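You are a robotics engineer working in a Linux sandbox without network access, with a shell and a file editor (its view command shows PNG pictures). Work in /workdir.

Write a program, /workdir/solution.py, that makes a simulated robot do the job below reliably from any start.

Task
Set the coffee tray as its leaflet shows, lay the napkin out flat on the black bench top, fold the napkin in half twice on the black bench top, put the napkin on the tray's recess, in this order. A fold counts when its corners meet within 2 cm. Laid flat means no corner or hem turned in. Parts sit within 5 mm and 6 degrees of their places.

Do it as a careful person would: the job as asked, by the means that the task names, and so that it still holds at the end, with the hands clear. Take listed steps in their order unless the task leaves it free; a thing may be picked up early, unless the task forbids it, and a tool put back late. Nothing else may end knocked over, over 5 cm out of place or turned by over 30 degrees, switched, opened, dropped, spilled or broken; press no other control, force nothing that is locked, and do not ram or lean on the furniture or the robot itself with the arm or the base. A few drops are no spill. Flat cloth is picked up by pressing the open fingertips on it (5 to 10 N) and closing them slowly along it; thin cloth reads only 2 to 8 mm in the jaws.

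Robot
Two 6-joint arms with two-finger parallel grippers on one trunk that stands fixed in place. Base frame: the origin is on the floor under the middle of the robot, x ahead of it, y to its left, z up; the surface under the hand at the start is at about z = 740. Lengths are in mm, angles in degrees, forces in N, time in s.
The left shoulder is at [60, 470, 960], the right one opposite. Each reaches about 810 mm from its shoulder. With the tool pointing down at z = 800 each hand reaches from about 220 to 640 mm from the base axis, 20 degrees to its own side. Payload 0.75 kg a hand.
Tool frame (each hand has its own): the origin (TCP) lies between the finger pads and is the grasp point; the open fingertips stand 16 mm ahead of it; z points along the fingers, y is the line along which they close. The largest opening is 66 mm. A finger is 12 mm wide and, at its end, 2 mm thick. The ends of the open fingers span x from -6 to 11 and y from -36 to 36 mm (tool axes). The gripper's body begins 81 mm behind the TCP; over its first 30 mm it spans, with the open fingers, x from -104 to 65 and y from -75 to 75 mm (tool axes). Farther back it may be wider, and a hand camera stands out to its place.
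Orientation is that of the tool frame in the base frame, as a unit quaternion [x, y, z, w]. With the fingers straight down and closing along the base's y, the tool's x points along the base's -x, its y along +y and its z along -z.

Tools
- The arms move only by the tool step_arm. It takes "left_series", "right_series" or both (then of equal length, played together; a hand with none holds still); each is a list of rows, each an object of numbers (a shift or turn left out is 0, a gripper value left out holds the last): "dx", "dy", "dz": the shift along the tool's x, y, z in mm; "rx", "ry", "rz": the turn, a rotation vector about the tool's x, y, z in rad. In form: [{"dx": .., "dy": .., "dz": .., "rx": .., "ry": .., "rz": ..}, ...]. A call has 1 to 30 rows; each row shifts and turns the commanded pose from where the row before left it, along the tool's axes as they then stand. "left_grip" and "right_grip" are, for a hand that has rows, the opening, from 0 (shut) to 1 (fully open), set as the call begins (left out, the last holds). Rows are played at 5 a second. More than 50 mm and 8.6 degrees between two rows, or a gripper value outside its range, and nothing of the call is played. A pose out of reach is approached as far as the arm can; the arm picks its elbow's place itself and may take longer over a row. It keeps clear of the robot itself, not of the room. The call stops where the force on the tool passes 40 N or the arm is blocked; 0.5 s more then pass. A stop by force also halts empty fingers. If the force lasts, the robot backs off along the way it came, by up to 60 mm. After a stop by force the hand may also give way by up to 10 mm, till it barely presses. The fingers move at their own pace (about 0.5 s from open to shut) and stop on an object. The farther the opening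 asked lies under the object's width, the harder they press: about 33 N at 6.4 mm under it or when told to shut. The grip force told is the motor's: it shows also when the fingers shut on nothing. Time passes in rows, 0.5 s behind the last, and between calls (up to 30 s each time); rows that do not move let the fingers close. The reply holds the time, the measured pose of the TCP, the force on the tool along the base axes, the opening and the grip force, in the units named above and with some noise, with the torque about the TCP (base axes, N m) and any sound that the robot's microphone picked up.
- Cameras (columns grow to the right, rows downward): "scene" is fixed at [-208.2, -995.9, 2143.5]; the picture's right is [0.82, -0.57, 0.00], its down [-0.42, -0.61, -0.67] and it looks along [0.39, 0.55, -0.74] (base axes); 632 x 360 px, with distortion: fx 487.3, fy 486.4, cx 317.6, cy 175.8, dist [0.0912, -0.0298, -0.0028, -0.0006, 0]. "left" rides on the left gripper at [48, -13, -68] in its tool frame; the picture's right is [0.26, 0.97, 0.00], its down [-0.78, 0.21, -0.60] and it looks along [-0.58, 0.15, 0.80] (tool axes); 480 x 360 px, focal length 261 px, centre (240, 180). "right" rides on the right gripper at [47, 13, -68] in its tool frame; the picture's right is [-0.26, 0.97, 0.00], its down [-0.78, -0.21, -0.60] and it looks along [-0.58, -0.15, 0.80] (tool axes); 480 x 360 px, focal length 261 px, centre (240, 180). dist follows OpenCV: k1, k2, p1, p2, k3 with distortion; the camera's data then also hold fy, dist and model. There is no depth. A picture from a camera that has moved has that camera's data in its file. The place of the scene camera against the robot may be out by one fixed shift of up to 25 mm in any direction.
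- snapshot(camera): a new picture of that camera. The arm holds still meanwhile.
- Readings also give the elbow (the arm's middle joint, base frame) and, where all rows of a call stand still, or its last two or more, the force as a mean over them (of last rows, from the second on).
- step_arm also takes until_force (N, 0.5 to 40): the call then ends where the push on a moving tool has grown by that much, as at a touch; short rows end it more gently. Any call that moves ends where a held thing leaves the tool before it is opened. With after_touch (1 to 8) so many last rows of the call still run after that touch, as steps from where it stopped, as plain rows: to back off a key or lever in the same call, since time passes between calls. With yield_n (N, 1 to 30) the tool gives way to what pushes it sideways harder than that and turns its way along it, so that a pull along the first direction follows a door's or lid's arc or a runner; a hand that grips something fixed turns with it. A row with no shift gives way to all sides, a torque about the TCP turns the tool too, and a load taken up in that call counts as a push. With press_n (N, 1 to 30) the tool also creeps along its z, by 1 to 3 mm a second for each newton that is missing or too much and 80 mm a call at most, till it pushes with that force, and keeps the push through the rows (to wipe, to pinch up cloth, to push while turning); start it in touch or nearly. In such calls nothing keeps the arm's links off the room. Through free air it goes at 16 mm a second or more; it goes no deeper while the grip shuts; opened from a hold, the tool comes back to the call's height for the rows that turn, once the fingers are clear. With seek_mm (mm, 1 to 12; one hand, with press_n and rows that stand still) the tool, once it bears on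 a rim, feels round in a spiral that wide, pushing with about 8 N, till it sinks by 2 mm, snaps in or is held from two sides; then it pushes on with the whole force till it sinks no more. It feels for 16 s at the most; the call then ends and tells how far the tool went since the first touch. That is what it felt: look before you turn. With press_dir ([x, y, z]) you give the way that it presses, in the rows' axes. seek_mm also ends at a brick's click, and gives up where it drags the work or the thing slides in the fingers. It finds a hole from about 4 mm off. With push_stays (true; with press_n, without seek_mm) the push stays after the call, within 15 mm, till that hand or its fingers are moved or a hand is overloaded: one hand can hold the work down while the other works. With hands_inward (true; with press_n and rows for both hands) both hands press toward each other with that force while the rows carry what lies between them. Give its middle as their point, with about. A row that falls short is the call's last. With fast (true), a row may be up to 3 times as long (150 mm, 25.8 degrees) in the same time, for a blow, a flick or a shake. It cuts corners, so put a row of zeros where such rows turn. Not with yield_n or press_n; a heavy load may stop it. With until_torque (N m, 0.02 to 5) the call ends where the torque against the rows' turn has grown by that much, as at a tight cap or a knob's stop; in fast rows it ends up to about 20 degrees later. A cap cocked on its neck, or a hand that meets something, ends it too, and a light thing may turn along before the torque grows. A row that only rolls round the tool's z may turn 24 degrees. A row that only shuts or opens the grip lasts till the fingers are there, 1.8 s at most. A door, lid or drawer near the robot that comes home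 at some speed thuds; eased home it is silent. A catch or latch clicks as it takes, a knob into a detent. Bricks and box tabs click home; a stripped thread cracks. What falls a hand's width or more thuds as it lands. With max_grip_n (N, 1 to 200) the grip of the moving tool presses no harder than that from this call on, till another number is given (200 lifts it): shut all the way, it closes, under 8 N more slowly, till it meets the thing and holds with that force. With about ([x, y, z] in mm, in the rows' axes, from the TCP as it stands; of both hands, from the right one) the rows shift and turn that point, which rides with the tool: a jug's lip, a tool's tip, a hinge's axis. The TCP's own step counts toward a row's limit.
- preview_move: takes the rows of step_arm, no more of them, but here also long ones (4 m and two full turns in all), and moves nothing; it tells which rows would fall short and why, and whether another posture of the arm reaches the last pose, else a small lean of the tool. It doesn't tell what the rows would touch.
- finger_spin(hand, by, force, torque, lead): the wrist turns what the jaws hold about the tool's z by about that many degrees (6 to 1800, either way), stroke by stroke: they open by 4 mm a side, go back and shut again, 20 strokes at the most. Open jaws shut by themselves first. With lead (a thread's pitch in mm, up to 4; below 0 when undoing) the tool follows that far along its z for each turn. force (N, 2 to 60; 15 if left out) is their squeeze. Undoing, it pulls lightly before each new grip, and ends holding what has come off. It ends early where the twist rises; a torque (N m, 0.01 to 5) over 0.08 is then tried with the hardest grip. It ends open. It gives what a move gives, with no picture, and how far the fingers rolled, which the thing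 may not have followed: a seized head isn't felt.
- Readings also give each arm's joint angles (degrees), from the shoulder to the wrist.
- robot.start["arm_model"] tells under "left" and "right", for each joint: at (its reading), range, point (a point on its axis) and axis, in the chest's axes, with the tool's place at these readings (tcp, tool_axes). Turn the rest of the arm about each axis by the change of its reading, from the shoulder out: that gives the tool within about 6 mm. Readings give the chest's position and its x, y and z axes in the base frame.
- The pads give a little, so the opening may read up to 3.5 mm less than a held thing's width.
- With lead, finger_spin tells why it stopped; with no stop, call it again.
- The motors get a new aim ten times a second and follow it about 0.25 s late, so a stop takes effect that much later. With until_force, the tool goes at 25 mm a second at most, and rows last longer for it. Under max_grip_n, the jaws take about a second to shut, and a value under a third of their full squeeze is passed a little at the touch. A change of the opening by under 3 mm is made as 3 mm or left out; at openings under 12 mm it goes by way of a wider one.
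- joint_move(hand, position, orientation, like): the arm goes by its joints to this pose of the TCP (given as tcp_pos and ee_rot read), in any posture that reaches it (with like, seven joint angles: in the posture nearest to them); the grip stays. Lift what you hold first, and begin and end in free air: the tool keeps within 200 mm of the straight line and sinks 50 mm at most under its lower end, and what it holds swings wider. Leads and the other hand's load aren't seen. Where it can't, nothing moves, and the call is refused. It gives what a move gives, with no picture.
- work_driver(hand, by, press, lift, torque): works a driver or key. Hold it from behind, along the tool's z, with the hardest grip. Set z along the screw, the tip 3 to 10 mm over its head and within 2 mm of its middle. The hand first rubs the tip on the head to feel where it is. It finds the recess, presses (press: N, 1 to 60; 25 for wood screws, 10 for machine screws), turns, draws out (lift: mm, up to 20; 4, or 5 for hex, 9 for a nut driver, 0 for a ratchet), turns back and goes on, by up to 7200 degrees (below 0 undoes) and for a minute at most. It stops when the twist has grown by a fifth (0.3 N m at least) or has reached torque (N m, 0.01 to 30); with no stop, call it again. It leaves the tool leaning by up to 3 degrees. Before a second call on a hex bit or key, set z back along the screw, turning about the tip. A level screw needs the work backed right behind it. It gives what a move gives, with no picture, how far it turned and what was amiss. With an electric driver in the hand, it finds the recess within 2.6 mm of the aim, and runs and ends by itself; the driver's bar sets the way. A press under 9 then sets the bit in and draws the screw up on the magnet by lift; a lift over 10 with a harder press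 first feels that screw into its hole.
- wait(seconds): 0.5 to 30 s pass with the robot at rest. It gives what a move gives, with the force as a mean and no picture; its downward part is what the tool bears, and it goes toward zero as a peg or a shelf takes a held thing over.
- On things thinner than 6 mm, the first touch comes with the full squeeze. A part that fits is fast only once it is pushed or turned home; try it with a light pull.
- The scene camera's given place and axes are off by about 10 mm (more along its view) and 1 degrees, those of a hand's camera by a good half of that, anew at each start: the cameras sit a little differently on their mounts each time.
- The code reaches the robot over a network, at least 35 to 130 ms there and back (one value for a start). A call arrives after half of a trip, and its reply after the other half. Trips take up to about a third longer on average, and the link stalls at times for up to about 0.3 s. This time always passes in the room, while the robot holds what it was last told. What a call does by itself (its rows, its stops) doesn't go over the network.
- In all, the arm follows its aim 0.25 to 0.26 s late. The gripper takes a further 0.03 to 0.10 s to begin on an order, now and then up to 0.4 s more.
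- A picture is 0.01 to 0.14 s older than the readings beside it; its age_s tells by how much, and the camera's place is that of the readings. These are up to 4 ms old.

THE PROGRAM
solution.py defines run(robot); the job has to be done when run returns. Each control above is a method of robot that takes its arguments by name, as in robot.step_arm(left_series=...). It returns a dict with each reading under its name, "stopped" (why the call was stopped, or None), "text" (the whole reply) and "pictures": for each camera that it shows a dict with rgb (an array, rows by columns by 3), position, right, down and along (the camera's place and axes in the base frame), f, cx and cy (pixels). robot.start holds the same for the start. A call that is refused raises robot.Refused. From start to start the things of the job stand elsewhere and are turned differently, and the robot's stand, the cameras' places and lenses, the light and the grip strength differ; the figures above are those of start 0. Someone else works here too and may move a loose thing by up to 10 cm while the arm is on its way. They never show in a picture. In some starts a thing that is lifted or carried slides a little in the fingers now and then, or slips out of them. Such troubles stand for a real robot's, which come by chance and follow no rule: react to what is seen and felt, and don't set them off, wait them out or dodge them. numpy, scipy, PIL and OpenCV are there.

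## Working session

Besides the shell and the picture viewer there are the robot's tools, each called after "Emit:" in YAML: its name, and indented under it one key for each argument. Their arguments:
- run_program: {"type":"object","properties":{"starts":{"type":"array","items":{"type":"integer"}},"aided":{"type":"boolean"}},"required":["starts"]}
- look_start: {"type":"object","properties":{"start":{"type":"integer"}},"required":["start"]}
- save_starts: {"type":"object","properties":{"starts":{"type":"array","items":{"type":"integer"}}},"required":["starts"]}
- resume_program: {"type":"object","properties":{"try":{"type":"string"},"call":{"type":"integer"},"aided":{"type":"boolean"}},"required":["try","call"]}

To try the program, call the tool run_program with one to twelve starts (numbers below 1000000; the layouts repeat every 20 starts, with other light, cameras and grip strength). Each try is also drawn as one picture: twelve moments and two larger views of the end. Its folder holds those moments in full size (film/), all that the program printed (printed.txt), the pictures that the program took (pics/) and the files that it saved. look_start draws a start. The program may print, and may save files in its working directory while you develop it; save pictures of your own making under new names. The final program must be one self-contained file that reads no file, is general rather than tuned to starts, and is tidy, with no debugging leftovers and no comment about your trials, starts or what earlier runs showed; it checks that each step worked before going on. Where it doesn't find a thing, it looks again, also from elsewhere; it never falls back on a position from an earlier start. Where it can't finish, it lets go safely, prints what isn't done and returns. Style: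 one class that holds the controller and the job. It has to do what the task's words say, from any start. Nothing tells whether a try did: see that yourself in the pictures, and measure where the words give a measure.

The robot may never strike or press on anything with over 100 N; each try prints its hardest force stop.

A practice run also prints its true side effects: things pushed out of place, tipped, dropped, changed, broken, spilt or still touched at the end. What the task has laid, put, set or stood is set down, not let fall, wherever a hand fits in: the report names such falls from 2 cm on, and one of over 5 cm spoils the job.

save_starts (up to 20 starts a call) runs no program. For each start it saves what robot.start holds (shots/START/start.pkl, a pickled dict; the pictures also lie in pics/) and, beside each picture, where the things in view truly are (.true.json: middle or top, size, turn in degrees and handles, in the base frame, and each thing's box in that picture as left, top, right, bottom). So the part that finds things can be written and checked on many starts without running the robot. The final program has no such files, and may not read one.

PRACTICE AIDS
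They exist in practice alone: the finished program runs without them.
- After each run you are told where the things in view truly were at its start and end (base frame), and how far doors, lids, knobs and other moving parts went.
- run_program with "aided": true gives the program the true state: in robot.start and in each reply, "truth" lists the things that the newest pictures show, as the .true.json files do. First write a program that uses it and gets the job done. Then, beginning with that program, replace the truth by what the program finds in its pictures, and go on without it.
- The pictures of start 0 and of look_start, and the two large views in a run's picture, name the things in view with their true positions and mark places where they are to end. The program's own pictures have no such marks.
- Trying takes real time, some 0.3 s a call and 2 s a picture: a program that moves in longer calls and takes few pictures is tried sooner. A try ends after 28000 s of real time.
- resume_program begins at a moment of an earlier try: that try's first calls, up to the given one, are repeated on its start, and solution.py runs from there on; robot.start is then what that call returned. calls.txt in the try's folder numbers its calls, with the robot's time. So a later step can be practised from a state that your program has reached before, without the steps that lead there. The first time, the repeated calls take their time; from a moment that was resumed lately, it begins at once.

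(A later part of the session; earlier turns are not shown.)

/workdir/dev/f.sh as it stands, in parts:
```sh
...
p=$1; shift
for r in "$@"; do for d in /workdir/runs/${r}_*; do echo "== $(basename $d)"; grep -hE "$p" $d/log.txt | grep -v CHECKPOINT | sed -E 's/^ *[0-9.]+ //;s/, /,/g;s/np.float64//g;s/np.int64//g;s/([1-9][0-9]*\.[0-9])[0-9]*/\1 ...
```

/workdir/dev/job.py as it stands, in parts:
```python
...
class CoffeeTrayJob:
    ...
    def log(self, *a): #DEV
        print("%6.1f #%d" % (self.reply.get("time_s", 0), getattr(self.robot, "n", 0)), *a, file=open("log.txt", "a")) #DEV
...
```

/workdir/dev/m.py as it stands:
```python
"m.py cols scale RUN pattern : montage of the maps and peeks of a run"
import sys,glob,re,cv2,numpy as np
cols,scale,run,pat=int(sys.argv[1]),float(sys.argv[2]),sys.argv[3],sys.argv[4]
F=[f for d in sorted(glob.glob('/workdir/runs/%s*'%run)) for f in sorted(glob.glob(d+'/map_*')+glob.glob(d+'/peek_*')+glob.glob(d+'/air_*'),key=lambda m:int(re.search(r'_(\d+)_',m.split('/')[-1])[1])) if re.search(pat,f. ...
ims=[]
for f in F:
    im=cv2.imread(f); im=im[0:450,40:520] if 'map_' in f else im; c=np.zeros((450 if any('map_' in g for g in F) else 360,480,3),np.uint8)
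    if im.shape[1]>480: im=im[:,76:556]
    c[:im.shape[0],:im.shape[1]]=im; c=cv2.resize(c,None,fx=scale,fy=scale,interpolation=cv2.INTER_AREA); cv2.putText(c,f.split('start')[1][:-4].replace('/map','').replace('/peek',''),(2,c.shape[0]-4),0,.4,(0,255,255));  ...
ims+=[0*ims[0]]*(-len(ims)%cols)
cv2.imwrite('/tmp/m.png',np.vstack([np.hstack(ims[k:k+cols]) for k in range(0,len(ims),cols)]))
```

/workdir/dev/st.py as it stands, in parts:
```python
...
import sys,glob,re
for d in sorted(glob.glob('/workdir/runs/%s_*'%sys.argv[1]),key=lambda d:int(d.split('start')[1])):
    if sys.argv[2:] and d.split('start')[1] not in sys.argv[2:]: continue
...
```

Emit:
run_program:
  starts: [13,33,0,1,4,11,12,2,3,5,7,10]
  aided: true

```text
start 13: the program ran to its end; ended at 1060 s after 436 calls; force stops 0; side effects: none; picture: runs/088_start13/film.png
truly, at the start (base frame, mm): small water glass middle [597.0, -153.0, 776.0], turned -92.0 degrees; brass candle dish middle [509.0, -164.0, 746.0], turned -83.0 degrees; mini pumpkin middle [604.0, -225.0, 763.0], turned -86.0 degrees; red sugar pot middle [414.0, -143.0, 759.0], turned -74.0 degrees; little cream jug middle [334.0, -129.0, 766.0], turned 69.0 degrees; little saucer middle [387.0, -220.0, 748.0], turned -90.0 degrees; green coffee cup middle [300.0, -226.0, 765.0], turned 106.0 degrees; wooden sugar lid middle [471.0, -234.0, 753.0], turned 0.0 degrees; night light candle middle [682.0, -209.0, 751.0], turned 21.0 degrees; napkin middle [478.0, 300.0, 755.0], its own corners [[500.0, 413.0, 741.0], [460.0, 335.0, 741.0], [339.0, 251.0, 741.0], [481.0, 225.0, 745.0]], 26% lying open; black bench top top [545.0, 133.0, 740.0], turned 90.0 degrees; tray's recess top [391.0, 28.0, 748.0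], turned -90.0 degrees; oak coffee tray middle [460.0, 28.0, 749.0], turned -90.0 degrees; pin frog middle [315.0, -335.0, 750.0], turned -90.0 degrees; raffia spool middle [395.0, -335.0, 754.0], turned -90.0 degrees; stem tape middle [475.0, -335.0, 749.0], turned -90.0 degrees
truly, at the end (base frame, mm): small water glass middle [597.0, -153.0, 776.0], turned -92.0 degrees; brass candle dish middle [509.0, -164.0, 746.0], turned -83.0 degrees; mini pumpkin middle [604.0, -225.0, 763.0], turned -86.0 degrees; red sugar pot middle [414.0, -143.0, 759.0], turned -74.0 degrees; little cream jug middle [334.0, -129.0, 766.0], turned 69.0 degrees; little saucer middle [387.0, -220.0, 748.0], turned -90.0 degrees; green coffee cup middle [300.0, -226.0, 765.0], turned 106.0 degrees; wooden sugar lid middle [471.0, -234.0, 753.0], turned 0.0 degrees; night light candle middle [682.0, -209.0, 751.0], turned 21.0 degrees; napkin middle [470.0, 335.0, 752.0], its own corners [[435.0, 327.0, 741.0], [407.0, 250.0, 747.0], [386.0, 307.0, 741.0], [477.0, 326.0, 747.0]], 31% lying open; black bench top top [545.0, 133.0, 740.0], turned 90.0 degrees; tray's recess top [381.0, 28.0, 748.0], turned -89.0 degrees; brown box right front ear middle [317.0, -492.0, 741.0], turned to -0.0 degrees (shut 90.0, open 0.0); pin frog middle [315.0, -335.0, 750.0], turned -90.0 degrees; raffia spool middle [395.0, -335.0, 754.0], turned -90.0 degrees; brown box inner wall middle [430.0, -432.0, 741.0], turned to -0.0 degrees (shut 90.0, open 0.0)
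truly, parts that move: brown box right front ear turns from 90 (shut) to 0 (open) degrees: -0 at the start, -0 to -0 on the way, -0 at the end; brown box inner wall turns from 90 (shut) to 0 (open) degrees: -0 at the start, -0 to -0 on the way, -0 at the end

start 33: the program ran to its end; ended at 1014 s after 438 calls; force stops 0; side effects: none; picture: runs/088_start33/film.png
truly, at the start (base frame, mm): small water glass middle [597.0, -153.0, 776.0], turned -92.0 degrees; brass candle dish middle [509.0, -164.0, 746.0], turned -83.0 degrees; mini pumpkin middle [604.0, -225.0, 763.0], turned -86.0 degrees; red sugar pot middle [414.0, -143.0, 759.0], turned -74.0 degrees; little cream jug middle [334.0, -129.0, 766.0], turned 69.0 degrees; little saucer middle [387.0, -220.0, 748.0], turned -90.0 degrees; green coffee cup middle [300.0, -226.0, 765.0], turned 106.0 degrees; wooden sugar lid middle [471.0, -234.0, 753.0], turned 0.0 degrees; night light candle middle [682.0, -209.0, 751.0], turned 21.0 degrees; napkin middle [478.0, 300.0, 755.0], its own corners [[500.0, 413.0, 741.0], [460.0, 335.0, 741.0], [339.0, 251.0, 741.0], [481.0, 225.0, 745.0]], 26% lying open; black bench top top [545.0, 133.0, 740.0], turned 90.0 degrees; tray's recess top [391.0, 28.0, 748.0], turned -90.0 degrees; oak coffee tray middle [460.0, 28.0, 749.0], turned -90.0 degrees; pin frog middle [315.0, -335.0, 750.0], turned -90.0 degrees; raffia spool middle [395.0, -335.0, 754.0], turned -90.0 degrees; stem tape middle [475.0, -335.0, 749.0], turned -90.0 degrees
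truly, at the end (base frame, mm): small water glass middle [597.0, -153.0, 776.0], turned -92.0 degrees; brass candle dish middle [509.0, -164.0, 746.0], turned -83.0 degrees; mini pumpkin middle [604.0, -225.0, 763.0], turned -86.0 degrees; red sugar pot middle [414.0, -143.0, 759.0], turned -74.0 degrees; little cream jug middle [334.0, -129.0, 766.0], turned 69.0 degrees; little saucer middle [387.0, -220.0, 748.0], turned -90.0 degrees; green coffee cup middle [300.0, -226.0, 765.0], turned 106.0 degrees; wooden sugar lid middle [471.0, -234.0, 753.0], turned 0.0 degrees; night light candle middle [682.0, -209.0, 751.0], turned 21.0 degrees; napkin middle [459.0, 350.0, 752.0], its own corners [[405.0, 327.0, 764.0], [373.0, 293.0, 743.0], [450.0, 328.0, 744.0], [504.0, 335.0, 765.0]], 27% lying open; black bench top top [545.0, 133.0, 740.0], turned 90.0 degrees; tray's recess top [371.0, 18.0, 748.0], turned -86.0 degrees; brown box right front ear middle [317.0, -492.0, 741.0], turned to -0.0 degrees (shut 90.0, open 0.0); pin frog middle [315.0, -335.0, 750.0], turned -90.0 degrees; raffia spool middle [395.0, -335.0, 754.0], turned -90.0 degrees; brown box inner wall middle [430.0, -432.0, 741.0], turned to -0.0 degrees (shut 90.0, open 0.0)
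truly, parts that move: brown box right front ear turns from 90 (shut) to 0 (open) degrees: -0 at the start, -0 to -0 on the way, -0 at the end; brown box inner wall turns from 90 (shut) to 0 (open) degrees: -0 at the start, -0 to -0 on the way, -0 at the end; brown box wall top turns from 90 (shut) to 0 (open) degrees: -0 at the start, -0 to -0 on the way, -0 at the end; brown box right side turns from 90 (shut) to 0 (open) degrees: -0 at the start, -0 to -0 on the way, -0 at the end

start 0: the program ran to its end; ended at 941 s after 454 calls; force stops 0; side effects: none; picture: runs/088_start0/film.png
truly, at the start (base frame, mm): small water glass middle [610.0, -238.0, 776.0], turned -57.0 degrees; brass candle dish middle [503.0, -238.0, 746.0], turned -80.0 degrees; mini pumpkin middle [724.0, -266.0, 763.0], turned -94.0 degrees; red sugar pot middle [415.0, -242.0, 759.0], turned -90.0 degrees; little cream jug middle [333.0, -235.0, 766.0], turned -163.0 degrees; little saucer middle [381.0, -321.0, 748.0], turned -96.0 degrees; green coffee cup middle [298.0, -318.0, 765.0], turned -84.0 degrees; wooden sugar lid middle [482.0, -319.0, 753.0], turned -84.0 degrees; night light candle middle [590.0, -313.0, 751.0], turned -112.0 degrees; napkin middle [500.0, 206.0, 757.0], its own corners [[496.0, 313.0, 742.0], [491.0, 222.0, 740.0], [450.0, 119.0, 741.0], [461.0, 116.0, 743.0]], 21% lying open; black bench top top [545.0, 33.0, 740.0], turned 90.0 degrees; tray's recess top [391.0, -72.0, 748.0], turned -90.0 degrees; oak coffee tray middle [460.0, -72.0, 749.0], turned -90.0 degrees; raffia spool middle [395.0, -435.0, 754.0], turned -90.0 degrees; pin frog middle [315.0, -435.0, 750.0], turned -90.0 degrees; stem tape middle [475.0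, -435.0, 749.0], turned -90.0 degrees
truly, at the end (base frame, mm): small water glass middle [610.0, -238.0, 776.0], turned -57.0 degrees; mini pumpkin middle [724.0, -266.0, 763.0], turned -94.0 degrees; red sugar pot middle [415.0, -242.0, 759.0], turned -90.0 degrees; little cream jug middle [333.0, -235.0, 766.0], turned -163.0 degrees; little saucer middle [381.0, -321.0, 748.0], turned -96.0 degrees; green coffee cup middle [298.0, -318.0, 765.0], turned -84.0 degrees; wooden sugar lid middle [482.0, -319.0, 753.0], turned -84.0 degrees; night light candle middle [590.0, -313.0, 751.0], turned -112.0 degrees; napkin middle [394.0, 238.0, 745.0], its own corners [[556.0, 364.0, 748.0], [468.0, 132.0, 741.0], [241.0, 120.0, 739.0], [348.0, 373.0, 741.0]], 78% lying open; black bench top top [545.0, 33.0, 740.0], turned 90.0 degrees; tray's recess top [391.0, -72.0, 748.0], turned -90.0 degrees; pin frog middle [315.0, -435.0, 750.0], turned -90.0 degrees; raffia spool middle [395.0, -435.0, 754.0], turned -90.0 degrees; brown box right front ear middle [317.0, -592.0, 741.0], turned to -0.0 degrees (shut 90.0, open 0.0); brown box inner wall middle [430.0, -532.0, 741.0], turned to -0.0 degrees (shut 90.0, open 0.0); stem tape middle [475.0, -435.0, 749.0], turned -90.0 degrees
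truly, parts that move: brown box right front ear turns from 90 (shut) to 0 (open) degrees: -0 at the start, -0 to -0 on the way, -0 at the end; brown box inner wall turns from 90 (shut) to 0 (open) degrees: -0 at the start, -0 to -0 on the way, -0 at the end; brown box wall top turns from 90 (shut) to 0 (open) degrees: -0 at the start, -0 to -0 on the way, -0 at the end

start 1: the program ran to its end; ended at 989 s after 438 calls; force stops 0; side effects: none; picture: runs/088_start1/film.png
truly, at the start (base frame, mm): small water glass middle [688.0, -274.0, 776.0], turned 17.0 degrees; brass candle dish middle [511.0, -239.0, 746.0], turned -103.0 degrees; mini pumpkin middle [604.0, -284.0, 763.0], turned -176.0 degrees; red sugar pot middle [408.0, -233.0, 759.0], turned -177.0 degrees; little cream jug middle [331.0, -224.0, 766.0], turned -93.0 degrees; little saucer middle [389.0, -319.0, 748.0], turned 1.0 degrees; green coffee cup middle [307.0, -320.0, 765.0], turned -90.0 degrees; wooden sugar lid middle [465.0, -320.0, 753.0], turned -90.0 degrees; night light candle middle [530.0, -308.0, 751.0], turned -99.0 degrees; napkin middle [443.0, 202.0, 761.0], its own corners [[493.0, 308.0, 741.0], [439.0, 227.0, 741.0], [359.0, 118.0, 741.0], [485.0, 200.0, 760.0]], 23% lying open; black bench top top [545.0, 33.0, 740.0], turned 90.0 degrees; tray's recess top [391.0, -72.0, 748.0], turned -90.0 degrees; oak coffee tray middle [460.0, -72.0, 749.0], turned -90.0 degrees; raffia spool middle [395.0, -435.0, 754.0], turned -90.0 degrees; pin frog middle [315.0, -435.0, 750.0], turned -90.0 degrees; stem tape middle [475.0, -435.0, 749.0], turned -90.0 degrees
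truly, at the end (base frame, mm): small water glass middle [688.0, -274.0, 776.0], turned 17.0 degrees; brass candle dish middle [511.0, -239.0, 746.0], turned -103.0 degrees; mini pumpkin middle [604.0, -284.0, 763.0], turned -176.0 degrees; red sugar pot middle [408.0, -233.0, 759.0], turned -177.0 degrees; little cream jug middle [331.0, -224.0, 766.0], turned -93.0 degrees; little saucer middle [389.0, -319.0, 748.0], turned 1.0 degrees; green coffee cup middle [307.0, -320.0, 765.0], turned -90.0 degrees; wooden sugar lid middle [465.0, -320.0, 753.0], turned -90.0 degrees; night light candle middle [530.0, -308.0, 751.0], turned -99.0 degrees; napkin middle [432.0, 215.0, 752.0], its own corners [[408.0, 101.0, 747.0], [327.0, 276.0, 749.0], [535.0, 363.0, 752.0], [489.0, 122.0, 778.0]], 50% lying open; black bench top top [545.0, 33.0, 740.0], turned 90.0 degrees; tray's recess top [391.0, -72.0, 748.0], turned -90.0 degrees; pin frog middle [315.0, -435.0, 750.0], turned -90.0 degrees; raffia spool middle [395.0, -435.0, 754.0], turned -90.0 degrees; brown box right front ear middle [317.0, -592.0, 741.0], turned to -0.0 degrees (shut 90.0, open 0.0); brown box inner wall middle [430.0, -532.0, 741.0], turned to -0.0 degrees (shut 90.0, open 0.0)
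truly, parts that move: brown box right front ear turns from 90 (shut) to 0 (open) degrees: -0 at the start, -0 to -0 on the way, -0 at the end; brown box inner wall turns from 90 (shut) to 0 (open) degrees: -0 at the start, -0 to -0 on the way, -0 at the end

start 4: the program ran to its end; ended at 924 s after 436 calls; force stops 0; side effects: none; picture: runs/088_start4/film.png
truly, at the start (base frame, mm): small water glass middle [683.0, -231.0, 776.0], turned 0.0 degrees; brass candle dish middle [420.0, -241.0, 746.0], turned -72.0 degrees; mini pumpkin middle [682.0, -311.0, 763.0], turned -70.0 degrees; red sugar pot middle [596.0, -243.0, 759.0], turned 176.0 degrees; little cream jug middle [295.0, -237.0, 766.0], turned -77.0 degrees; little saucer middle [389.0, -357.0, 748.0], turned -179.0 degrees; green coffee cup middle [300.0, -314.0, 765.0], turned -94.0 degrees; wooden sugar lid middle [507.0, -251.0, 753.0], turned -83.0 degrees; night light candle middle [527.0, -328.0, 751.0], turned -95.0 degrees; napkin middle [486.0, 178.0, 761.0], its own corners [[517.0, 292.0, 745.0], [486.0, 199.0, 741.0], [412.0, 49.0, 741.0], [525.0, 215.0, 771.0]], 26% lying open; black bench top top [545.0, 33.0, 740.0], turned 90.0 degrees; tray's recess top [391.0, -72.0, 748.0], turned -90.0 degrees; oak coffee tray middle [460.0, -72.0, 749.0], turned -90.0 degrees; raffia spool middle [395.0, -435.0, 754.0], turned -90.0 degrees; pin frog middle [315.0, -435.0, 750.0], turned -90.0 degrees; stem tape middle [475.0, -435.0, 749.0], turned -90.0 degrees
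truly, at the end (base frame, mm): small water glass middle [683.0, -231.0, 776.0], turned 0.0 degrees; brass candle dish middle [420.0, -241.0, 746.0], turned -72.0 degrees; mini pumpkin middle [682.0, -311.0, 763.0], turned -70.0 degrees; red sugar pot middle [596.0, -243.0, 759.0], turned 176.0 degrees; little cream jug middle [295.0, -237.0, 766.0], turned -77.0 degrees; little saucer middle [389.0, -357.0, 748.0], turned -179.0 degrees; green coffee cup middle [300.0, -314.0, 765.0], turned -94.0 degrees; wooden sugar lid middle [507.0, -251.0, 753.0], turned -83.0 degrees; night light candle middle [527.0, -328.0, 751.0], turned -95.0 degrees; napkin middle [443.0, 217.0, 752.0], its own corners [[429.0, 214.0, 769.0], [352.0, 116.0, 741.0], [425.0, 137.0, 746.0], [459.0, 162.0, 750.0]], 28% lying open; black bench top top [545.0, 33.0, 740.0], turned 90.0 degrees; tray's recess top [391.0, -72.0, 748.0], turned -90.0 degrees; pin frog middle [315.0, -435.0, 750.0], turned -90.0 degrees; raffia spool middle [395.0, -435.0, 754.0], turned -90.0 degrees; brown box right front ear middle [317.0, -592.0, 741.0], turned to -0.0 degrees (shut 90.0, open 0.0); brown box inner wall middle [430.0, -532.0, 741.0], turned to -0.0 degrees (shut 90.0, open 0.0)
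truly, parts that move: brown box right front ear turns from 90 (shut) to 0 (open) degrees: -0 at the start, -0 to -0 on the way, -0 at the end; brown box inner wall turns from 90 (shut) to 0 (open) degrees: -0 at the start, -0 to -0 on the way, -0 at the end

start 11: the program ran to its end; ended at 1012 s after 445 calls; force stops 0; side effects: none; picture: runs/088_start11/film.png
truly, at the start (base frame, mm): small water glass middle [676.0, -197.0, 776.0], turned -16.0 degrees; brass candle dish middle [748.0, -299.0, 746.0], turned 82.0 degrees; mini pumpkin middle [646.0, -283.0, 763.0], turned 15.0 degrees; red sugar pot middle [425.0, -241.0, 759.0], turned -103.0 degrees; little cream jug middle [337.0, -238.0, 766.0], turned -3.0 degrees; little saucer middle [387.0, -320.0, 748.0], turned -90.0 degrees; green coffee cup middle [307.0, -320.0, 765.0], turned -90.0 degrees; wooden sugar lid middle [466.0, -327.0, 753.0], turned -95.0 degrees; night light candle middle [532.0, -295.0, 751.0], turned 102.0 degrees; napkin middle [461.0, 221.0, 756.0], its own corners [[462.0, 345.0, 745.0], [453.0, 248.0, 741.0], [408.0, 118.0, 741.0], [457.0, 208.0, 758.0]], 23% lying open; black bench top top [545.0, 33.0, 740.0], turned 90.0 degrees; tray's recess top [391.0, -72.0, 748.0], turned -90.0 degrees; oak coffee tray middle [460.0, -72.0, 749.0], turned -90.0 degrees; raffia spool middle [395.0, -435.0, 754.0], turned -90.0 degrees; stem tape middle [475.0, -435.0, 749.0], turned -90.0 degrees; pin frog middle [315.0, -435.0, 750.0], turned -90.0 degrees
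truly, at the end (base frame, mm): small water glass middle [676.0, -197.0, 776.0], turned -16.0 degrees; brass candle dish middle [748.0, -299.0, 746.0], turned 82.0 degrees; mini pumpkin middle [646.0, -283.0, 763.0], turned 15.0 degrees; red sugar pot middle [425.0, -241.0, 759.0], turned -103.0 degrees; little cream jug middle [337.0, -238.0, 766.0], turned -3.0 degrees; little saucer middle [387.0, -320.0, 748.0], turned -90.0 degrees; green coffee cup middle [307.0, -320.0, 765.0], turned -90.0 degrees; wooden sugar lid middle [466.0, -327.0, 753.0], turned -95.0 degrees; night light candle middle [532.0, -295.0, 751.0], turned 102.0 degrees; napkin middle [470.0, 230.0, 754.0], its own corners [[544.0, 314.0, 743.0], [412.0, 221.0, 750.0], [497.0, 352.0, 747.0], [391.0, 152.0, 756.0]], 26% lying open; black bench top top [545.0, 33.0, 740.0], turned 90.0 degrees; tray's recess top [391.0, -72.0, 748.0], turned -90.0 degrees; pin frog middle [315.0, -435.0, 750.0], turned -90.0 degrees; raffia spool middle [395.0, -435.0, 754.0], turned -90.0 degrees; brown box right front ear middle [317.0, -592.0, 741.0], turned to -0.0 degrees (shut 90.0, open 0.0); brown box inner wall middle [430.0, -532.0, 741.0], turned to -0.0 degrees (shut 90.0, open 0.0)
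truly, parts that move: brown box right front ear turns from 90 (shut) to 0 (open) degrees: -0 at the start, -0 to -0 on the way, -0 at the end; brown box inner wall turns from 90 (shut) to 0 (open) degrees: -0 at the start, -0 to -0 on the way, -0 at the end

start 12: the program ran to its end; ended at 1046 s after 507 calls; force stops 0; side effects: none; picture: runs/088_start12/film.png
truly, at the start (base frame, mm): small water glass middle [565.0, -245.0, 776.0], turned -92.0 degrees; brass candle dish middle [499.0, -237.0, 746.0], turned 3.0 degrees; mini pumpkin middle [736.0, -313.0, 763.0], turned -95.0 degrees; red sugar pot middle [415.0, -242.0, 759.0], turned -90.0 degrees; little saucer middle [410.0, -313.0, 748.0], turned -178.0 degrees; green coffee cup middle [307.0, -320.0, 765.0], turned -90.0 degrees; wooden sugar lid middle [631.0, -323.0, 753.0], turned -55.0 degrees; night light candle middle [636.0, -227.0, 751.0], turned -1.0 degrees; napkin middle [457.0, 214.0, 756.0], its own corners [[531.0, 308.0, 741.0], [468.0, 239.0, 741.0], [313.0, 178.0, 752.0], [492.0, 195.0, 751.0]], 27% lying open; black bench top top [545.0, 33.0, 740.0], turned 90.0 degrees; tray's recess top [391.0, -72.0, 748.0], turned -90.0 degrees; raffia spool middle [395.0, -435.0, 754.0], turned -90.0 degrees; oak coffee tray middle [460.0, -72.0, 749.0], turned -90.0 degrees; pin frog middle [315.0, -435.0, 750.0], turned -90.0 degrees; stem tape middle [475.0, -435.0, 749.0], turned -90.0 degrees; votive middle [555.0, -430.0, 753.0], turned -90.0 degrees
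truly, at the end (base frame, mm): small water glass middle [565.0, -245.0, 776.0], turned -92.0 degrees; brass candle dish middle [499.0, -237.0, 746.0], turned 3.0 degrees; mini pumpkin middle [736.0, -313.0, 763.0], turned -95.0 degrees; red sugar pot middle [415.0, -242.0, 759.0], turned -90.0 degrees; little cream jug middle [308.0, -231.0, 766.0], turned -127.0 degrees; little saucer middle [410.0, -313.0, 748.0], turned -178.0 degrees; green coffee cup middle [307.0, -320.0, 765.0], turned -90.0 degrees; wooden sugar lid middle [631.0, -323.0, 753.0], turned -55.0 degrees; night light candle middle [636.0, -227.0, 751.0], turned -1.0 degrees; napkin middle [468.0, 258.0, 749.0], its own corners [[421.0, 406.0, 746.0], [533.0, 371.0, 753.0], [468.0, 149.0, 742.0], [358.0, 136.0, 757.0]], 47% lying open; black bench top top [545.0, 33.0, 740.0], turned 90.0 degrees; tray's recess top [391.0, -72.0, 748.0], turned -90.0 degrees; pin frog middle [315.0, -435.0, 750.0], turned -90.0 degrees; raffia spool middle [395.0, -435.0, 754.0], turned -90.0 degrees; brown box right front ear middle [317.0, -592.0, 741.0], turned to -0.0 degrees (shut 90.0, open 0.0); brown box inner wall middle [430.0, -532.0, 741.0], turned to -0.0 degrees (shut 90.0, open 0.0)
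truly, parts that move: brown box right front ear turns from 90 (shut) to 0 (open) degrees: -0 at the start, -0 to -0 on the way, -0 at the end; brown box inner wall turns from 90 (shut) to 0 (open) degrees: -0 at the start, -0 to -0 on the way, -0 at the end; brown box wall top turns from 90 (shut) to 0 (open) degrees: -0 at the start, -0 to -0 on the way, -0 at the end; brown box front wall turns from 90 (shut) to 0 (open) degrees: -0 at the start, -0 to -0 on the way, -0 at the end

start 2: the program ran to its end; ended at 865 s after 435 calls; force stops 0; side effects: none; picture: runs/088_start2/film.png
truly, at the start (base frame, mm): small water glass middle [723.0, -265.0, 776.0], turned 140.0 degrees; brass candle dish middle [681.0, -425.0, 746.0], turned 75.0 degrees; mini pumpkin middle [696.0, -350.0, 763.0], turned 99.0 degrees; red sugar pot middle [354.0, -461.0, 759.0], turned -77.0 degrees; little cream jug middle [536.0, -343.0, 766.0], turned 96.0 degrees; little saucer middle [430.0, -359.0, 748.0], turned 71.0 degrees; green coffee cup middle [300.0, -361.0, 765.0], turned -79.0 degrees; wooden sugar lid middle [494.0, -455.0, 753.0], turned -147.0 degrees; night light candle middle [602.0, -407.0, 751.0], turned 108.0 degrees; napkin middle [416.0, 140.0, 760.0], its own corners [[466.0, 237.0, 741.0], [413.0, 145.0, 741.0], [336.0, 71.0, 741.0], [308.0, 143.0, 741.0]], 22% lying open; black bench top top [545.0, -67.0, 740.0], turned 90.0 degrees; tray's recess top [391.0, -172.0, 748.0], turned -90.0 degrees; oak coffee tray middle [460.0, -172.0, 749.0], turned -90.0 degrees; pin frog middle [315.0, -535.0, 750.0], turned -90.0 degrees; raffia spool middle [395.0, -535.0, 754.0], turned -90.0 degrees; stem tape middle [475.0, -535.0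, 749.0], turned -90.0 degrees
truly, at the end (base frame, mm): small water glass middle [723.0, -265.0, 776.0], turned 140.0 degrees; brass candle dish middle [681.0, -425.0, 746.0], turned 75.0 degrees; mini pumpkin middle [696.0, -350.0, 763.0], turned 99.0 degrees; red sugar pot middle [354.0, -461.0, 759.0], turned -77.0 degrees; little cream jug middle [536.0, -343.0, 766.0], turned 96.0 degrees; little saucer middle [430.0, -359.0, 748.0], turned 71.0 degrees; green coffee cup middle [300.0, -361.0, 765.0], turned -79.0 degrees; wooden sugar lid middle [494.0, -455.0, 753.0], turned -147.0 degrees; night light candle middle [602.0, -407.0, 751.0], turned 108.0 degrees; napkin middle [426.0, 139.0, 745.0], its own corners [[529.0, 15.0, 741.0], [295.0, 15.0, 741.0], [294.0, 287.0, 745.0], [559.0, 263.0, 754.0]], 82% lying open; black bench top top [545.0, -67.0, 740.0], turned 90.0 degrees; pin frog middle [315.0, -535.0, 750.0], turned -90.0 degrees; raffia spool middle [395.0, -535.0, 754.0], turned -90.0 degrees; stem tape middle [475.0, -535.0, 749.0], turned -90.0 degrees; brown box inner wall middle [430.0, -632.0, 741.0], turned to -0.0 degrees (shut 90.0, open 0.0); brown box right front ear middle [317.0, -692.0, 741.0], turned to -0.0 degrees (shut 90.0, open 0.0)
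truly, parts that move: brown box inner wall turns from 90 (shut) to 0 (open) degrees: -0 at the start, -0 to -0 on the way, -0 at the end; brown box right front ear turns from 90 (shut) to 0 (open) degrees: -0 at the start, -0 to -0 on the way, -0 at the end

start 3: the program ran to its end; ended at 984 s after 451 calls; force stops 0; side effects: none; picture: runs/088_start3/film.png
truly, at the start (base frame, mm): small water glass middle [720.0, -286.0, 776.0], turned -63.0 degrees; brass candle dish middle [595.0, -343.0, 746.0], turned 164.0 degrees; mini pumpkin middle [755.0, -382.0, 763.0], turned -146.0 degrees; red sugar pot middle [467.0, -345.0, 759.0], turned -162.0 degrees; little cream jug middle [367.0, -344.0, 766.0], turned -61.0 degrees; little saucer middle [387.0, -420.0, 748.0], turned -90.0 degrees; green coffee cup middle [287.0, -413.0, 765.0], turned -95.0 degrees; wooden sugar lid middle [465.0, -420.0, 753.0], turned -90.0 degrees; night light candle middle [578.0, -421.0, 751.0], turned 58.0 degrees; napkin middle [404.0, 101.0, 757.0], its own corners [[471.0, 205.0, 748.0], [407.0, 130.0, 741.0], [288.0, 36.0, 741.0], [438.0, 72.0, 760.0]], 24% lying open; black bench top top [545.0, -67.0, 740.0], turned 90.0 degrees; tray's recess top [391.0, -172.0, 748.0], turned -90.0 degrees; raffia spool middle [395.0, -535.0, 754.0], turned -90.0 degrees; pin frog middle [315.0, -535.0, 750.0], turned -90.0 degrees; stem tape middle [475.0, -535.0, 749.0], turned -90.0 degrees; oak coffee tray middle [460.0, -172.0, 749.0], turned -90.0 degrees
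truly, at the end (base frame, mm): small water glass middle [720.0, -286.0, 776.0], turned -63.0 degrees; brass candle dish middle [595.0, -343.0, 746.0], turned 164.0 degrees; mini pumpkin middle [755.0, -382.0, 763.0], turned -146.0 degrees; red sugar pot middle [467.0, -345.0, 759.0], turned -162.0 degrees; little cream jug middle [367.0, -344.0, 766.0], turned -61.0 degrees; little saucer middle [387.0, -420.0, 748.0], turned -90.0 degrees; green coffee cup middle [287.0, -413.0, 765.0], turned -95.0 degrees; wooden sugar lid middle [465.0, -420.0, 753.0], turned -90.0 degrees; night light candle middle [578.0, -421.0, 751.0], turned 58.0 degrees; napkin middle [476.0, 131.0, 753.0], its own corners [[502.0, 105.0, 747.0], [492.0, 62.0, 748.0], [394.0, -6.0, 749.0], [466.0, 192.0, 748.0]], 26% lying open; black bench top top [545.0, -67.0, 740.0], turned 90.0 degrees; tray's recess top [391.0, -172.0, 748.0], turned -90.0 degrees; pin frog middle [315.0, -535.0, 750.0], turned -90.0 degrees; raffia spool middle [395.0, -535.0, 754.0], turned -90.0 degrees; stem tape middle [475.0, -535.0, 749.0], turned -90.0 degrees; brown box inner wall middle [430.0, -632.0, 741.0], turned to -0.0 degrees (shut 90.0, open 0.0)
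truly, parts that move: brown box inner wall turns from 90 (shut) to 0 (open) degrees: -0 at the start, -0 to -0 on the way, -0 at the end

start 5: the program ran to its end; ended at 901 s after 473 calls; force stops 0; side effects: none; picture: runs/088_start5/film.png
truly, at the start (base frame, mm): small water glass middle [592.0, -371.0, 776.0], turned -83.0 degrees; brass candle dish middle [503.0, -337.0, 746.0], turned -104.0 degrees; mini pumpkin middle [707.0, -294.0, 763.0], turned 153.0 degrees; red sugar pot middle [420.0, -341.0, 759.0], turned -178.0 degrees; little cream jug middle [336.0, -332.0, 766.0], turned -57.0 degrees; little saucer middle [422.0, -421.0, 748.0], turned -30.0 degrees; green coffee cup middle [322.0, -438.0, 765.0], turned -36.0 degrees; wooden sugar lid middle [747.0, -380.0, 753.0], turned -152.0 degrees; night light candle middle [532.0, -440.0, 751.0], turned 93.0 degrees; napkin middle [428.0, 58.0, 759.0], its own corners [[449.0, 180.0, 742.0], [434.0, 80.0, 741.0], [342.0, -50.0, 741.0], [469.0, 58.0, 751.0]], 22% lying open; black bench top top [545.0, -67.0, 740.0], turned 90.0 degrees; tray's recess top [391.0, -172.0, 748.0], turned -90.0 degrees; oak coffee tray middle [460.0, -172.0, 749.0], turned -90.0 degrees; raffia spool middle [395.0, -535.0, 754.0], turned -90.0 degrees; pin frog middle [315.0, -535.0, 750.0], turned -90.0 degrees; stem tape middle [475.0, -535.0, 749.0], turned -90.0 degrees
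truly, at the end (base frame, mm): small water glass middle [592.0, -371.0, 776.0], turned -83.0 degrees; brass candle dish middle [503.0, -337.0, 746.0], turned -104.0 degrees; mini pumpkin middle [707.0, -294.0, 763.0], turned 153.0 degrees; red sugar pot middle [420.0, -341.0, 759.0], turned -178.0 degrees; little cream jug middle [336.0, -332.0, 766.0], turned -57.0 degrees; little saucer middle [422.0, -421.0, 748.0], turned -30.0 degrees; green coffee cup middle [322.0, -438.0, 765.0], turned -36.0 degrees; wooden sugar lid middle [747.0, -380.0, 753.0], turned -152.0 degrees; night light candle middle [532.0, -440.0, 751.0], turned 93.0 degrees; napkin middle [448.0, 140.0, 743.0], its own corners [[313.0, -12.0, 742.0], [592.0, 2.0, 741.0], [586.0, 297.0, 743.0], [299.0, 264.0, 741.0]], 91% lying open; black bench top top [545.0, -67.0, 740.0], turned 90.0 degrees; tray's recess top [391.0, -172.0, 748.0], turned -90.0 degrees; pin frog middle [315.0, -535.0, 750.0], turned -90.0 degrees; raffia spool middle [395.0, -535.0, 754.0], turned -90.0 degrees; stem tape middle [475.0, -535.0, 749.0], turned -90.0 degrees; brown box inner wall middle [430.0, -632.0, 741.0], turned to -0.0 degrees (shut 90.0, open 0.0)
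truly, parts that move: brown box inner wall turns from 90 (shut) to 0 (open) degrees: -0 at the start, -0 to -0 on the way, -0 at the end

start 7: the program ran to its end; ended at 970 s after 452 calls; force stops 0; side effects: none; picture: runs/088_start7/film.png
truly, at the start (base frame, mm): small water glass middle [581.0, -346.0, 776.0], turned -99.0 degrees; brass candle dish middle [508.0, -340.0, 746.0], turned -91.0 degrees; mini pumpkin middle [552.0, -435.0, 763.0], turned -37.0 degrees; red sugar pot middle [428.0, -341.0, 759.0], turned -105.0 degrees; little cream jug middle [346.0, -338.0, 766.0], turned 2.0 degrees; little saucer middle [395.0, -426.0, 748.0], turned -90.0 degrees; green coffee cup middle [302.0, -416.0, 765.0], turned -82.0 degrees; wooden sugar lid middle [465.0, -420.0, 753.0], turned -90.0 degrees; night light candle middle [730.0, -271.0, 751.0], turned -150.0 degrees; napkin middle [502.0, 84.0, 755.0], its own corners [[531.0, 180.0, 741.0], [486.0, 103.0, 740.0], [418.0, 3.0, 741.0], [510.0, 64.0, 776.0]], 23% lying open; black bench top top [545.0, -67.0, 740.0], turned 90.0 degrees; tray's recess top [391.0, -172.0, 748.0], turned -90.0 degrees; stem tape middle [475.0, -535.0, 749.0], turned -90.0 degrees; raffia spool middle [395.0, -535.0, 754.0], turned -90.0 degrees; votive middle [555.0, -530.0, 753.0], turned -90.0 degrees; oak coffee tray middle [460.0, -172.0, 749.0], turned -90.0 degrees
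truly, at the end (base frame, mm): small water glass middle [581.0, -346.0, 776.0], turned -99.0 degrees; brass candle dish middle [508.0, -340.0, 746.0], turned -91.0 degrees; mini pumpkin middle [552.0, -435.0, 763.0], turned -37.0 degrees; red sugar pot middle [428.0, -341.0, 759.0], turned -105.0 degrees; little cream jug middle [346.0, -338.0, 766.0], turned 2.0 degrees; little saucer middle [395.0, -426.0, 748.0], turned -90.0 degrees; green coffee cup middle [302.0, -416.0, 765.0], turned -82.0 degrees; wooden sugar lid middle [465.0, -420.0, 753.0], turned -90.0 degrees; night light candle middle [730.0, -271.0, 751.0], turned -150.0 degrees; napkin middle [377.0, 145.0, 748.0], its own corners [[364.0, 317.0, 742.0], [387.0, 174.0, 749.0], [298.0, -29.0, 757.0], [475.0, 125.0, 744.0]], 50% lying open; black bench top top [545.0, -67.0, 740.0], turned 90.0 degrees; tray's recess top [391.0, -172.0, 748.0], turned -90.0 degrees; pin frog middle [315.0, -535.0, 750.0], turned -90.0 degrees; raffia spool middle [395.0, -535.0, 754.0], turned -90.0 degrees; stem tape middle [475.0, -535.0, 749.0], turned -90.0 degrees; brown box inner wall middle [430.0, -632.0, 741.0], turned to -0.0 degrees (shut 90.0, open 0.0)
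truly, parts that move: brown box inner wall turns from 90 (shut) to 0 (open) degrees: -0 at the start, -0 to -0 on the way, -0 at the end

start 10: the program ran to its end; ended at 1007 s after 489 calls; force stops 1, the hardest at 40 N; side effects: none; picture: runs/088_start10/film.png
truly, at the start (base frame, mm): small water glass middle [726.0, -261.0, 776.0], turned -103.0 degrees; brass candle dish middle [540.0, -346.0, 746.0], turned -90.0 degrees; mini pumpkin middle [742.0, -385.0, 763.0], turned 83.0 degrees; red sugar pot middle [421.0, -348.0, 759.0], turned -93.0 degrees; little cream jug middle [354.0, -337.0, 766.0], turned -94.0 degrees; little saucer middle [385.0, -422.0, 748.0], turned -94.0 degrees; green coffee cup middle [301.0, -411.0, 765.0], turned -91.0 degrees; wooden sugar lid middle [522.0, -416.0, 753.0], turned -91.0 degrees; night light candle middle [668.0, -339.0, 751.0], turned -65.0 degrees; napkin middle [469.0, 91.0, 759.0], its own corners [[500.0, 200.0, 741.0], [495.0, 104.0, 741.0], [382.0, -4.0, 741.0], [414.0, 21.0, 744.0]], 22% lying open; black bench top top [545.0, -67.0, 740.0], turned 90.0 degrees; tray's recess top [391.0, -172.0, 748.0], turned -90.0 degrees; oak coffee tray middle [460.0, -172.0, 749.0], turned -90.0 degrees; raffia spool middle [395.0, -535.0, 754.0], turned -90.0 degrees; pin frog middle [315.0, -535.0, 750.0], turned -90.0 degrees; stem tape middle [475.0, -535.0, 749.0], turned -90.0 degrees
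truly, at the end (base frame, mm): small water glass middle [726.0, -261.0, 776.0], turned -103.0 degrees; brass candle dish middle [540.0, -346.0, 746.0], turned -90.0 degrees; mini pumpkin middle [742.0, -385.0, 763.0], turned 83.0 degrees; red sugar pot middle [421.0, -348.0, 759.0], turned -93.0 degrees; little cream jug middle [354.0, -337.0, 766.0], turned -94.0 degrees; little saucer middle [385.0, -422.0, 748.0], turned -94.0 degrees; green coffee cup middle [301.0, -411.0, 765.0], turned -91.0 degrees; wooden sugar lid middle [522.0, -416.0, 753.0], turned -91.0 degrees; night light candle middle [668.0, -339.0, 751.0], turned -65.0 degrees; napkin middle [419.0, 125.0, 743.0], its own corners [[504.0, -1.0, 741.0], [285.0, -15.0, 741.0], [273.0, 258.0, 752.0], [552.0, 273.0, 741.0]], 87% lying open; tray's recess top [391.0, -172.0, 748.0], turned -90.0 degrees; pin frog middle [315.0, -535.0, 750.0], turned -90.0 degrees; raffia spool middle [395.0, -535.0, 754.0], turned -90.0 degrees; stem tape middle [475.0, -535.0, 749.0], turned -90.0 degrees; brown box inner wall middle [430.0, -632.0, 741.0], turned to -0.0 degrees (shut 90.0, open 0.0); brown box right front ear middle [317.0, -692.0, 741.0], turned to -0.0 degrees (shut 90.0, open 0.0)
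truly, parts that move: brown box inner wall turns from 90 (shut) to 0 (open) degrees: -0 at the start, -0 to -0 on the way, -0 at the end; brown box right front ear turns from 90 (shut) to 0 (open) degrees: -0 at the start, -0 to -0 on the way, -0 at the end
```

```bash
cd /workdir && cat > dev/seq.py <<'E'
"seq.py RUN : one line per start with the sequence of events"
import sys,glob,re
for d in sorted(glob.glob('/workdir/runs/%s_*'%sys.argv[1])):
    o=[]
    for l in open(d+'/log.txt'):
        m=re.match(r'\s*[\d.]+ #(\d+) (.*)',l)
        if not m: continue
        n,t=m[1],m[2]
        if t.startswith('TY'): o.append('ty'+t.split()[1])
        elif t.startswith('TRUTH survey'): last=t; o.append('%d/%d'%(float(t.split()[2])*100,float(t.split()[-2])*100))
        elif t.startswith('CHECKPOINT c') and not t.startswith('CHECKPOINT cal'): o.append('@'+n)
        elif t.startswith('hem'): o.append('H')
        elif t.startswith('tail'): o.append('T'+t.split()[-2])
        elif t.startswith('firm'): o.append(t.split()[1][0]+('+' if .7<float(t.split()[2])<15 else '-'))
        elif t.startswith('LAY'): o.append('<'+t.split()[1][0].upper()+t.split()[2]+'>')
        elif t.startswith('DRAG'): o.append('d'+t.split()[1])
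        elif t.startswith('present'): o.append('P')
        elif t.startswith('CHECKPOINT flat'): o.append('FLAT@'+n)
        elif t.startswith('lower'): o.append('low'+t.split()[-1])
        elif t.startswith('SHAPE'): o.append('S'+t.split('true')[1].replace(' ',''))
        elif t.startswith('OFF'): o.append(t.replace(' ',''))
        elif t.startswith('STOPPED'): o.append('STOP')
        elif t.startswith('RESULT'): o.append(t[:40])
    print(d.split('_')[-1],' '.join(o))
E
python3 dev/seq.py 088
```

```text
start0 ty-72 21/21 @45 H l+ T226 31/33 @63 H l+ T313 T342 T306 r+ <T261> 44/47 l+ <A246> 60/62 @139 r+ l- l+ <T246> 84/84 @187 d0 87/87 d2 90/91 d2 92/92 d1 95/95 d3 95/95 d1 96/96 d2 97/98 d0 98/98 d3 98/97 FLAT@299 r+ l+ low276 S[18,22,282,285,286,288] l+ S[10,28,29,29,31,57] 27/27 @373 H l+ T170 22/23 @392 H l+ T343 T352 r+ <T290> 41/47 l+ <A243> STOP RESULT budget
start1 ty-72 22/23 @46 H l+ T245 33/34 @64 H l+ T336 r+ <T290> 35/39 l+ <A246> 42/43 @121 H l+ T269 34/35 @140 H l+ T239 45/46 @159 H l+ T313 r+ <T283> 49/52 l+ <A246> 46/47 @212 H l+ T374 T363 r+ <T290> 34/39 37/40 @260 H l+ T316 T315 r+ <T269> 56/61 l+ <A246> 84/83 @320 r- r+ l+ <A246> 54/54 @362 H l+ T236 38/38 @381 H l+ T290 T286 r+ <T240> 45/48 l+ <A245> RESULT budget
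start10 ty-172 20/22 @45 H l+ T138 20/21 @66 H l+ T307 r+ <T260> 55/63 l+ <A246> STOP 61/62 @115 r+ l+ <A246> 76/76 @148 r+ l+ <T246> STOP 65/67 @183 r+ STOP l- l+ <A246> 39/40 @230 H l+ T288 r+ <T240> 38/46 l+ <A246> 38/38 @282 H l+ T145 23/23 @302 H l+ T206 28/30 @321 H l+ T208 20/21 @340 H l+ T209 32/33 @359 H l+ T229 28/28 @377 H l+ T362 r+ <T290> 28/32 l+ <A246> 94/93 @426 d2 96/96 FLAT@438 r+ l+ <T250> RESULT budget
start11 ty-72 22/23 @46 H l+ T269 40/42 @65 H l+ T249 32/33 @83 H l+ T302 r+ <T262> 51/55 l+ <A246> 51/52 @132 H l+ T339 T320 T279 35/37 @178 H l+ T269 30/31 @196 H l+ T272 r+ <T240> 40/43 l+ <A246> 28/32 @246 H l+ STOP 32/34 @262 H l+ T346 T338 r+ <T290> 36/40 38/41 @311 H l+ T262 22/24 @329 H l+ T218 33/35 @349 H l- H l+ T297 r+ <T255> 39/43 l+ <A246> 33/35 @409 H l+ T164 18/20 @429 H l+ T213 RESULT budget
start12 ty-72 25/27 @45 H l+ T204 22/24 @63 H l+ T270 34/36 @82 H l+ T259 28/28 @101 H l+ T239 34/34 @120 H l+ T241 28/28 @140 H l+ T303 r- r+ <T251> 47/49 l+ <A246> 59/60 @200 r+ l+ <A169> 42/43 @231 H l+ T185 24/26 @251 H l- H l+ T203 27/28 @280 H l+ T279 r+ <T240> 36/39 l+ <A246> 65/65 @329 r+ l+ <T246> 81/80 @366 d3 84/84 d1 84/84 d3 87/87 d1 84/83 d2 89/88 d3 88/87 d1 87/86 P 90/88 r+ l- l+ <A246> RESULT budget
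start13 ty28 25/26 @46 H l+ T307 T335 T332 38/39 @84 H l+ T324 T308 T324 28/31 @132 H l+ T291 T290 T272 31/33 @173 H l+ T240 32/33 @192 H l+ T272 T274 T276 28/31 @233 H l- H l+ T299 T303 r+ <T259> 28/32 l+ <A246> 61/61 @308 P 69/69 P 73/72 P 73/72 P 73/72 73/72 H l+ T277 T282 r+ <T272> STOP 32/35 @400 H l+ T222 34/35 @420 H l+ T170 RESULT budget
start2 ty-172 22/22 @45 H l+ T310 r+ <T270> 45/50 l+ <A246> 62/63 @95 r+ l+ <T213> 76/77 @133 r+ l+ <A246> 68/68 @165 r- r- r- 69/69 @205 r- r- r+ l+ <A246> 61/60 @262 r+ l- l+ <A246> STOP 48/48 @307 H l+ T229 25/26 @328 H l+ T216 33/33 @348 H l+ T225 28/28 @367 H l+ T274 r+ <T240> 56/64 l- l- l+ <A246> RESULT budget
start3 ty-172 23/24 @44 H l+ T258 28/28 @62 H l+ T304 r+ <T259> 36/42 l+ <A246> 47/48 @109 H l+ T315 r+ <T269> 37/42 l+ <A246> 47/47 @160 H l+ T302 r+ <T257> 28/40 l+ <A246> 61/62 @213 r+ l+ <A191> STOP 16/18 @247 H l+ T250 25/25 @265 H l+ T256 32/32 @284 H l+ T323 r+ <T272> 39/44 42/44 @319 H l+ T294 r+ <T240> 44/52 l+ <A246> STOP 51/53 @369 H l+ T282 r+ <T240> 42/46 l+ <A246> 37/38 @416 H l+ T258 33/35 @436 H l+ T237 RESULT budget
start33 ty28 25/26 @45 H l+ T338 T346 r+ <T290> STOP 36/38 l+ <A246> 88/89 @105 P 95/96 P 95/96 P 95/96 P 95/96 95/96 H l+ T311 T272 T268 36/37 @191 H l+ T192 28/28 @209 H l+ T392 T394 T395 39/42 @258 H l+ T266 30/32 @278 H l+ T199 28/30 @297 H l+ T351 T340 T338 31/33 @347 H l+ T315 T314 T311 37/39 @384 H l+ T184 33/34 @402 H l+ T184 24/26 @421 H l+ T214 RESULT budget
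start4 ty-72 24/26 @46 H l+ T208 22/23 @65 H l+ T274 r+ <T240> 31/33 l- l+ <A234> 69/71 @125 P 69/71 H l+ T295 r+ <T251> 19/21 20/23 @165 H l+ T234 33/36 @183 H l+ T290 r+ <T245> 50/52 l+ <A246> 80/80 @232 r+ l+ <T246> 79/80 @271 r+ l+ <A246> 73/74 @303 73/74 @315 73/74 @327 73/74 H l+ T286 r+ <T240> 51/55 l+ <A246> STOP 18/21 @384 H l+ T239 23/24 @402 H l+ T217 22/23 @421 H l+ T255 RESULT budget
start5 ty-172 22/22 @44 H l+ T275 r+ <T240> 20/31 l+ <A195> 63/63 @91 r- r+ l+ <T229> 74/75 @140 r+ l+ <A246> 52/52 @172 H l+ T212 35/37 @192 H l+ T282 r+ <T240> 47/54 l+ <A246> 76/76 @241 r+ l- l+ <T246> 93/93 @290 d1 98/96 d3 99/98 d2 98/97 d0 99/98 d1 99/98 d3 100/98 r+ l- l+ <A246> STOP 92/91 @405 d1 94/94 d2 97/97 d3 99/97 FLAT@443 r+ l+ STOP RESULT budget
start7 ty-172 22/23 @44 H l+ T378 r+ <T290> 28/36 l+ <A246> 33/33 @92 H l+ T267 32/33 @112 H l+ T177 22/24 @131 H l- H l+ T216 17/19 @160 H l+ T243 25/27 @179 H l+ T298 r+ <T255> 38/47 l+ <A246> 51/53 @227 H l+ T246 30/30 @246 H l+ T253 22/24 @265 H l+ T349 r+ <T290> 23/32 28/32 @301 H l- H l+ T353 r+ <T290> 33/42 l- l- l- 43/45 @382 H l+ T235 31/32 @400 H l+ T201 24/27 @419 H l+ T296 r+ <T244> 41/49 RESULT budget
```

```bash
cd /workdir && cat dev/all.py; python3 dev/m.py 8 0.4 088_start3/ 'survey|nearr' 2>&1 | tail -1; grep -h STOPPED runs/088_*/log.txt | cut -c1-220
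```

```text
"all.py cols scale pattern rundir... : one row per run of its maps matching pattern"
import sys,glob,re,cv2,numpy as np
cols,scale,pat=int(sys.argv[1]),float(sys.argv[2]),sys.argv[3]; rows=[]
D=[d for a in sys.argv[4:] for d in sorted(glob.glob('/workdir/runs/%s*'%a),key=lambda d:int(d.split('start')[1]))]
for d in D:
    M=sorted([m for m in glob.glob(d+'/map_*') if re.search(pat,m.split('/')[-1])],key=lambda m:int(re.search(r'map_(\d+)',m)[1])); row=[]
    for m in M[:cols]:
        im=cv2.imread(m)[10:440,50:510]
        im=cv2.resize(im,None,fx=scale,fy=scale,interpolation=cv2.INTER_AREA); cv2.putText(im,d.split('start')[1]+' '+m.split('map_')[1][:-4],(2,im.shape[0]-4),0,.4,(0,255,255)); row.append(im)
    if row: rows.append(np.hstack(row+[0*row[0]]*(cols-len(row))))
cv2.imwrite('/tmp/m.png',np.vstack(rows))
IndexError: list index out of range
 925.0 #447 STOPPED None ['row 1 (row 1: the arm is stretched; short by 0.0 mm and 3.0 degrees)']
 225.3 #104 STOPPED stopped in row 5 (left hand): the held thing left the tool; the commanded pose is now the measured one []
 340.8 #171 STOPPED stopped in row 5 (right hand): the held thing left the tool; the commanded pose is now the measured one []
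 395.8 #205 STOPPED stopped in row 1 (left hand): the force on the tool passed its limit at 40 N (the readings are from after the stop); the commanded pose is now the measured one []
 584.5 #255 STOPPED stopped in row 6 (left hand): the held thing left the tool; the commanded pose is now the measured one []
 945.0 #389 STOPPED None ["row 27 (row 27: the arm would meet the robot's body; short by 3.0 mm and 0.0 degrees)"]
 581.7 #298 STOPPED None ['row 3 (row 3: the arm is stretched; short by 10.0 mm and 0.0 degrees)']
 509.4 #235 STOPPED stopped in row 27 (right hand): the held thing left the tool; the commanded pose is now the measured one []
 777.2 #358 STOPPED stopped in row 4 (left hand): the held thing left the tool; the commanded pose is now the measured one []
 184.9 #77 STOPPED None ["row 1 (row 1: the arm can't take that pose from this posture; short by 0.0 mm and 3.0 degrees)"]
 783.0 #373 STOPPED stopped in row 26 (left hand): the held thing left the tool; the commanded pose is now the measured one []
 774.0 #394 STOPPED stopped in row 4 (left hand): the held thing left the tool; the commanded pose is now the measured one []
 888.6 #465 STOPPED stopped in row 4 (left hand): the held thing left the tool; the commanded pose is now the measured one []
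```

View /tmp/m.png

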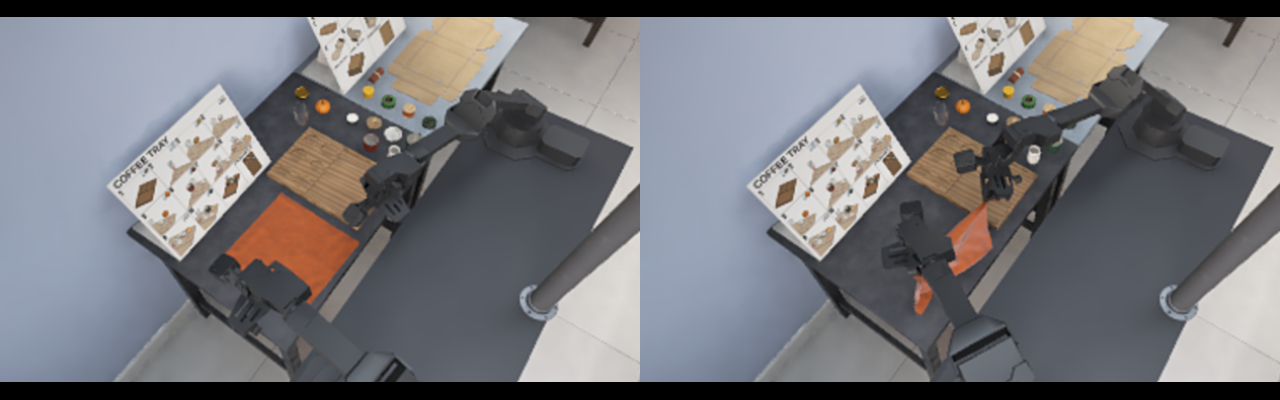

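```bash
cd /workdir && python3 dev/all.py 12 0.36 'survey' 088_start1 088_start3 088_start7 088_start2; python3 -c "
import cv2; print(cv2.imread('/tmp/m.png').shape)"
```

```text
(1395, 1992, 3)
```

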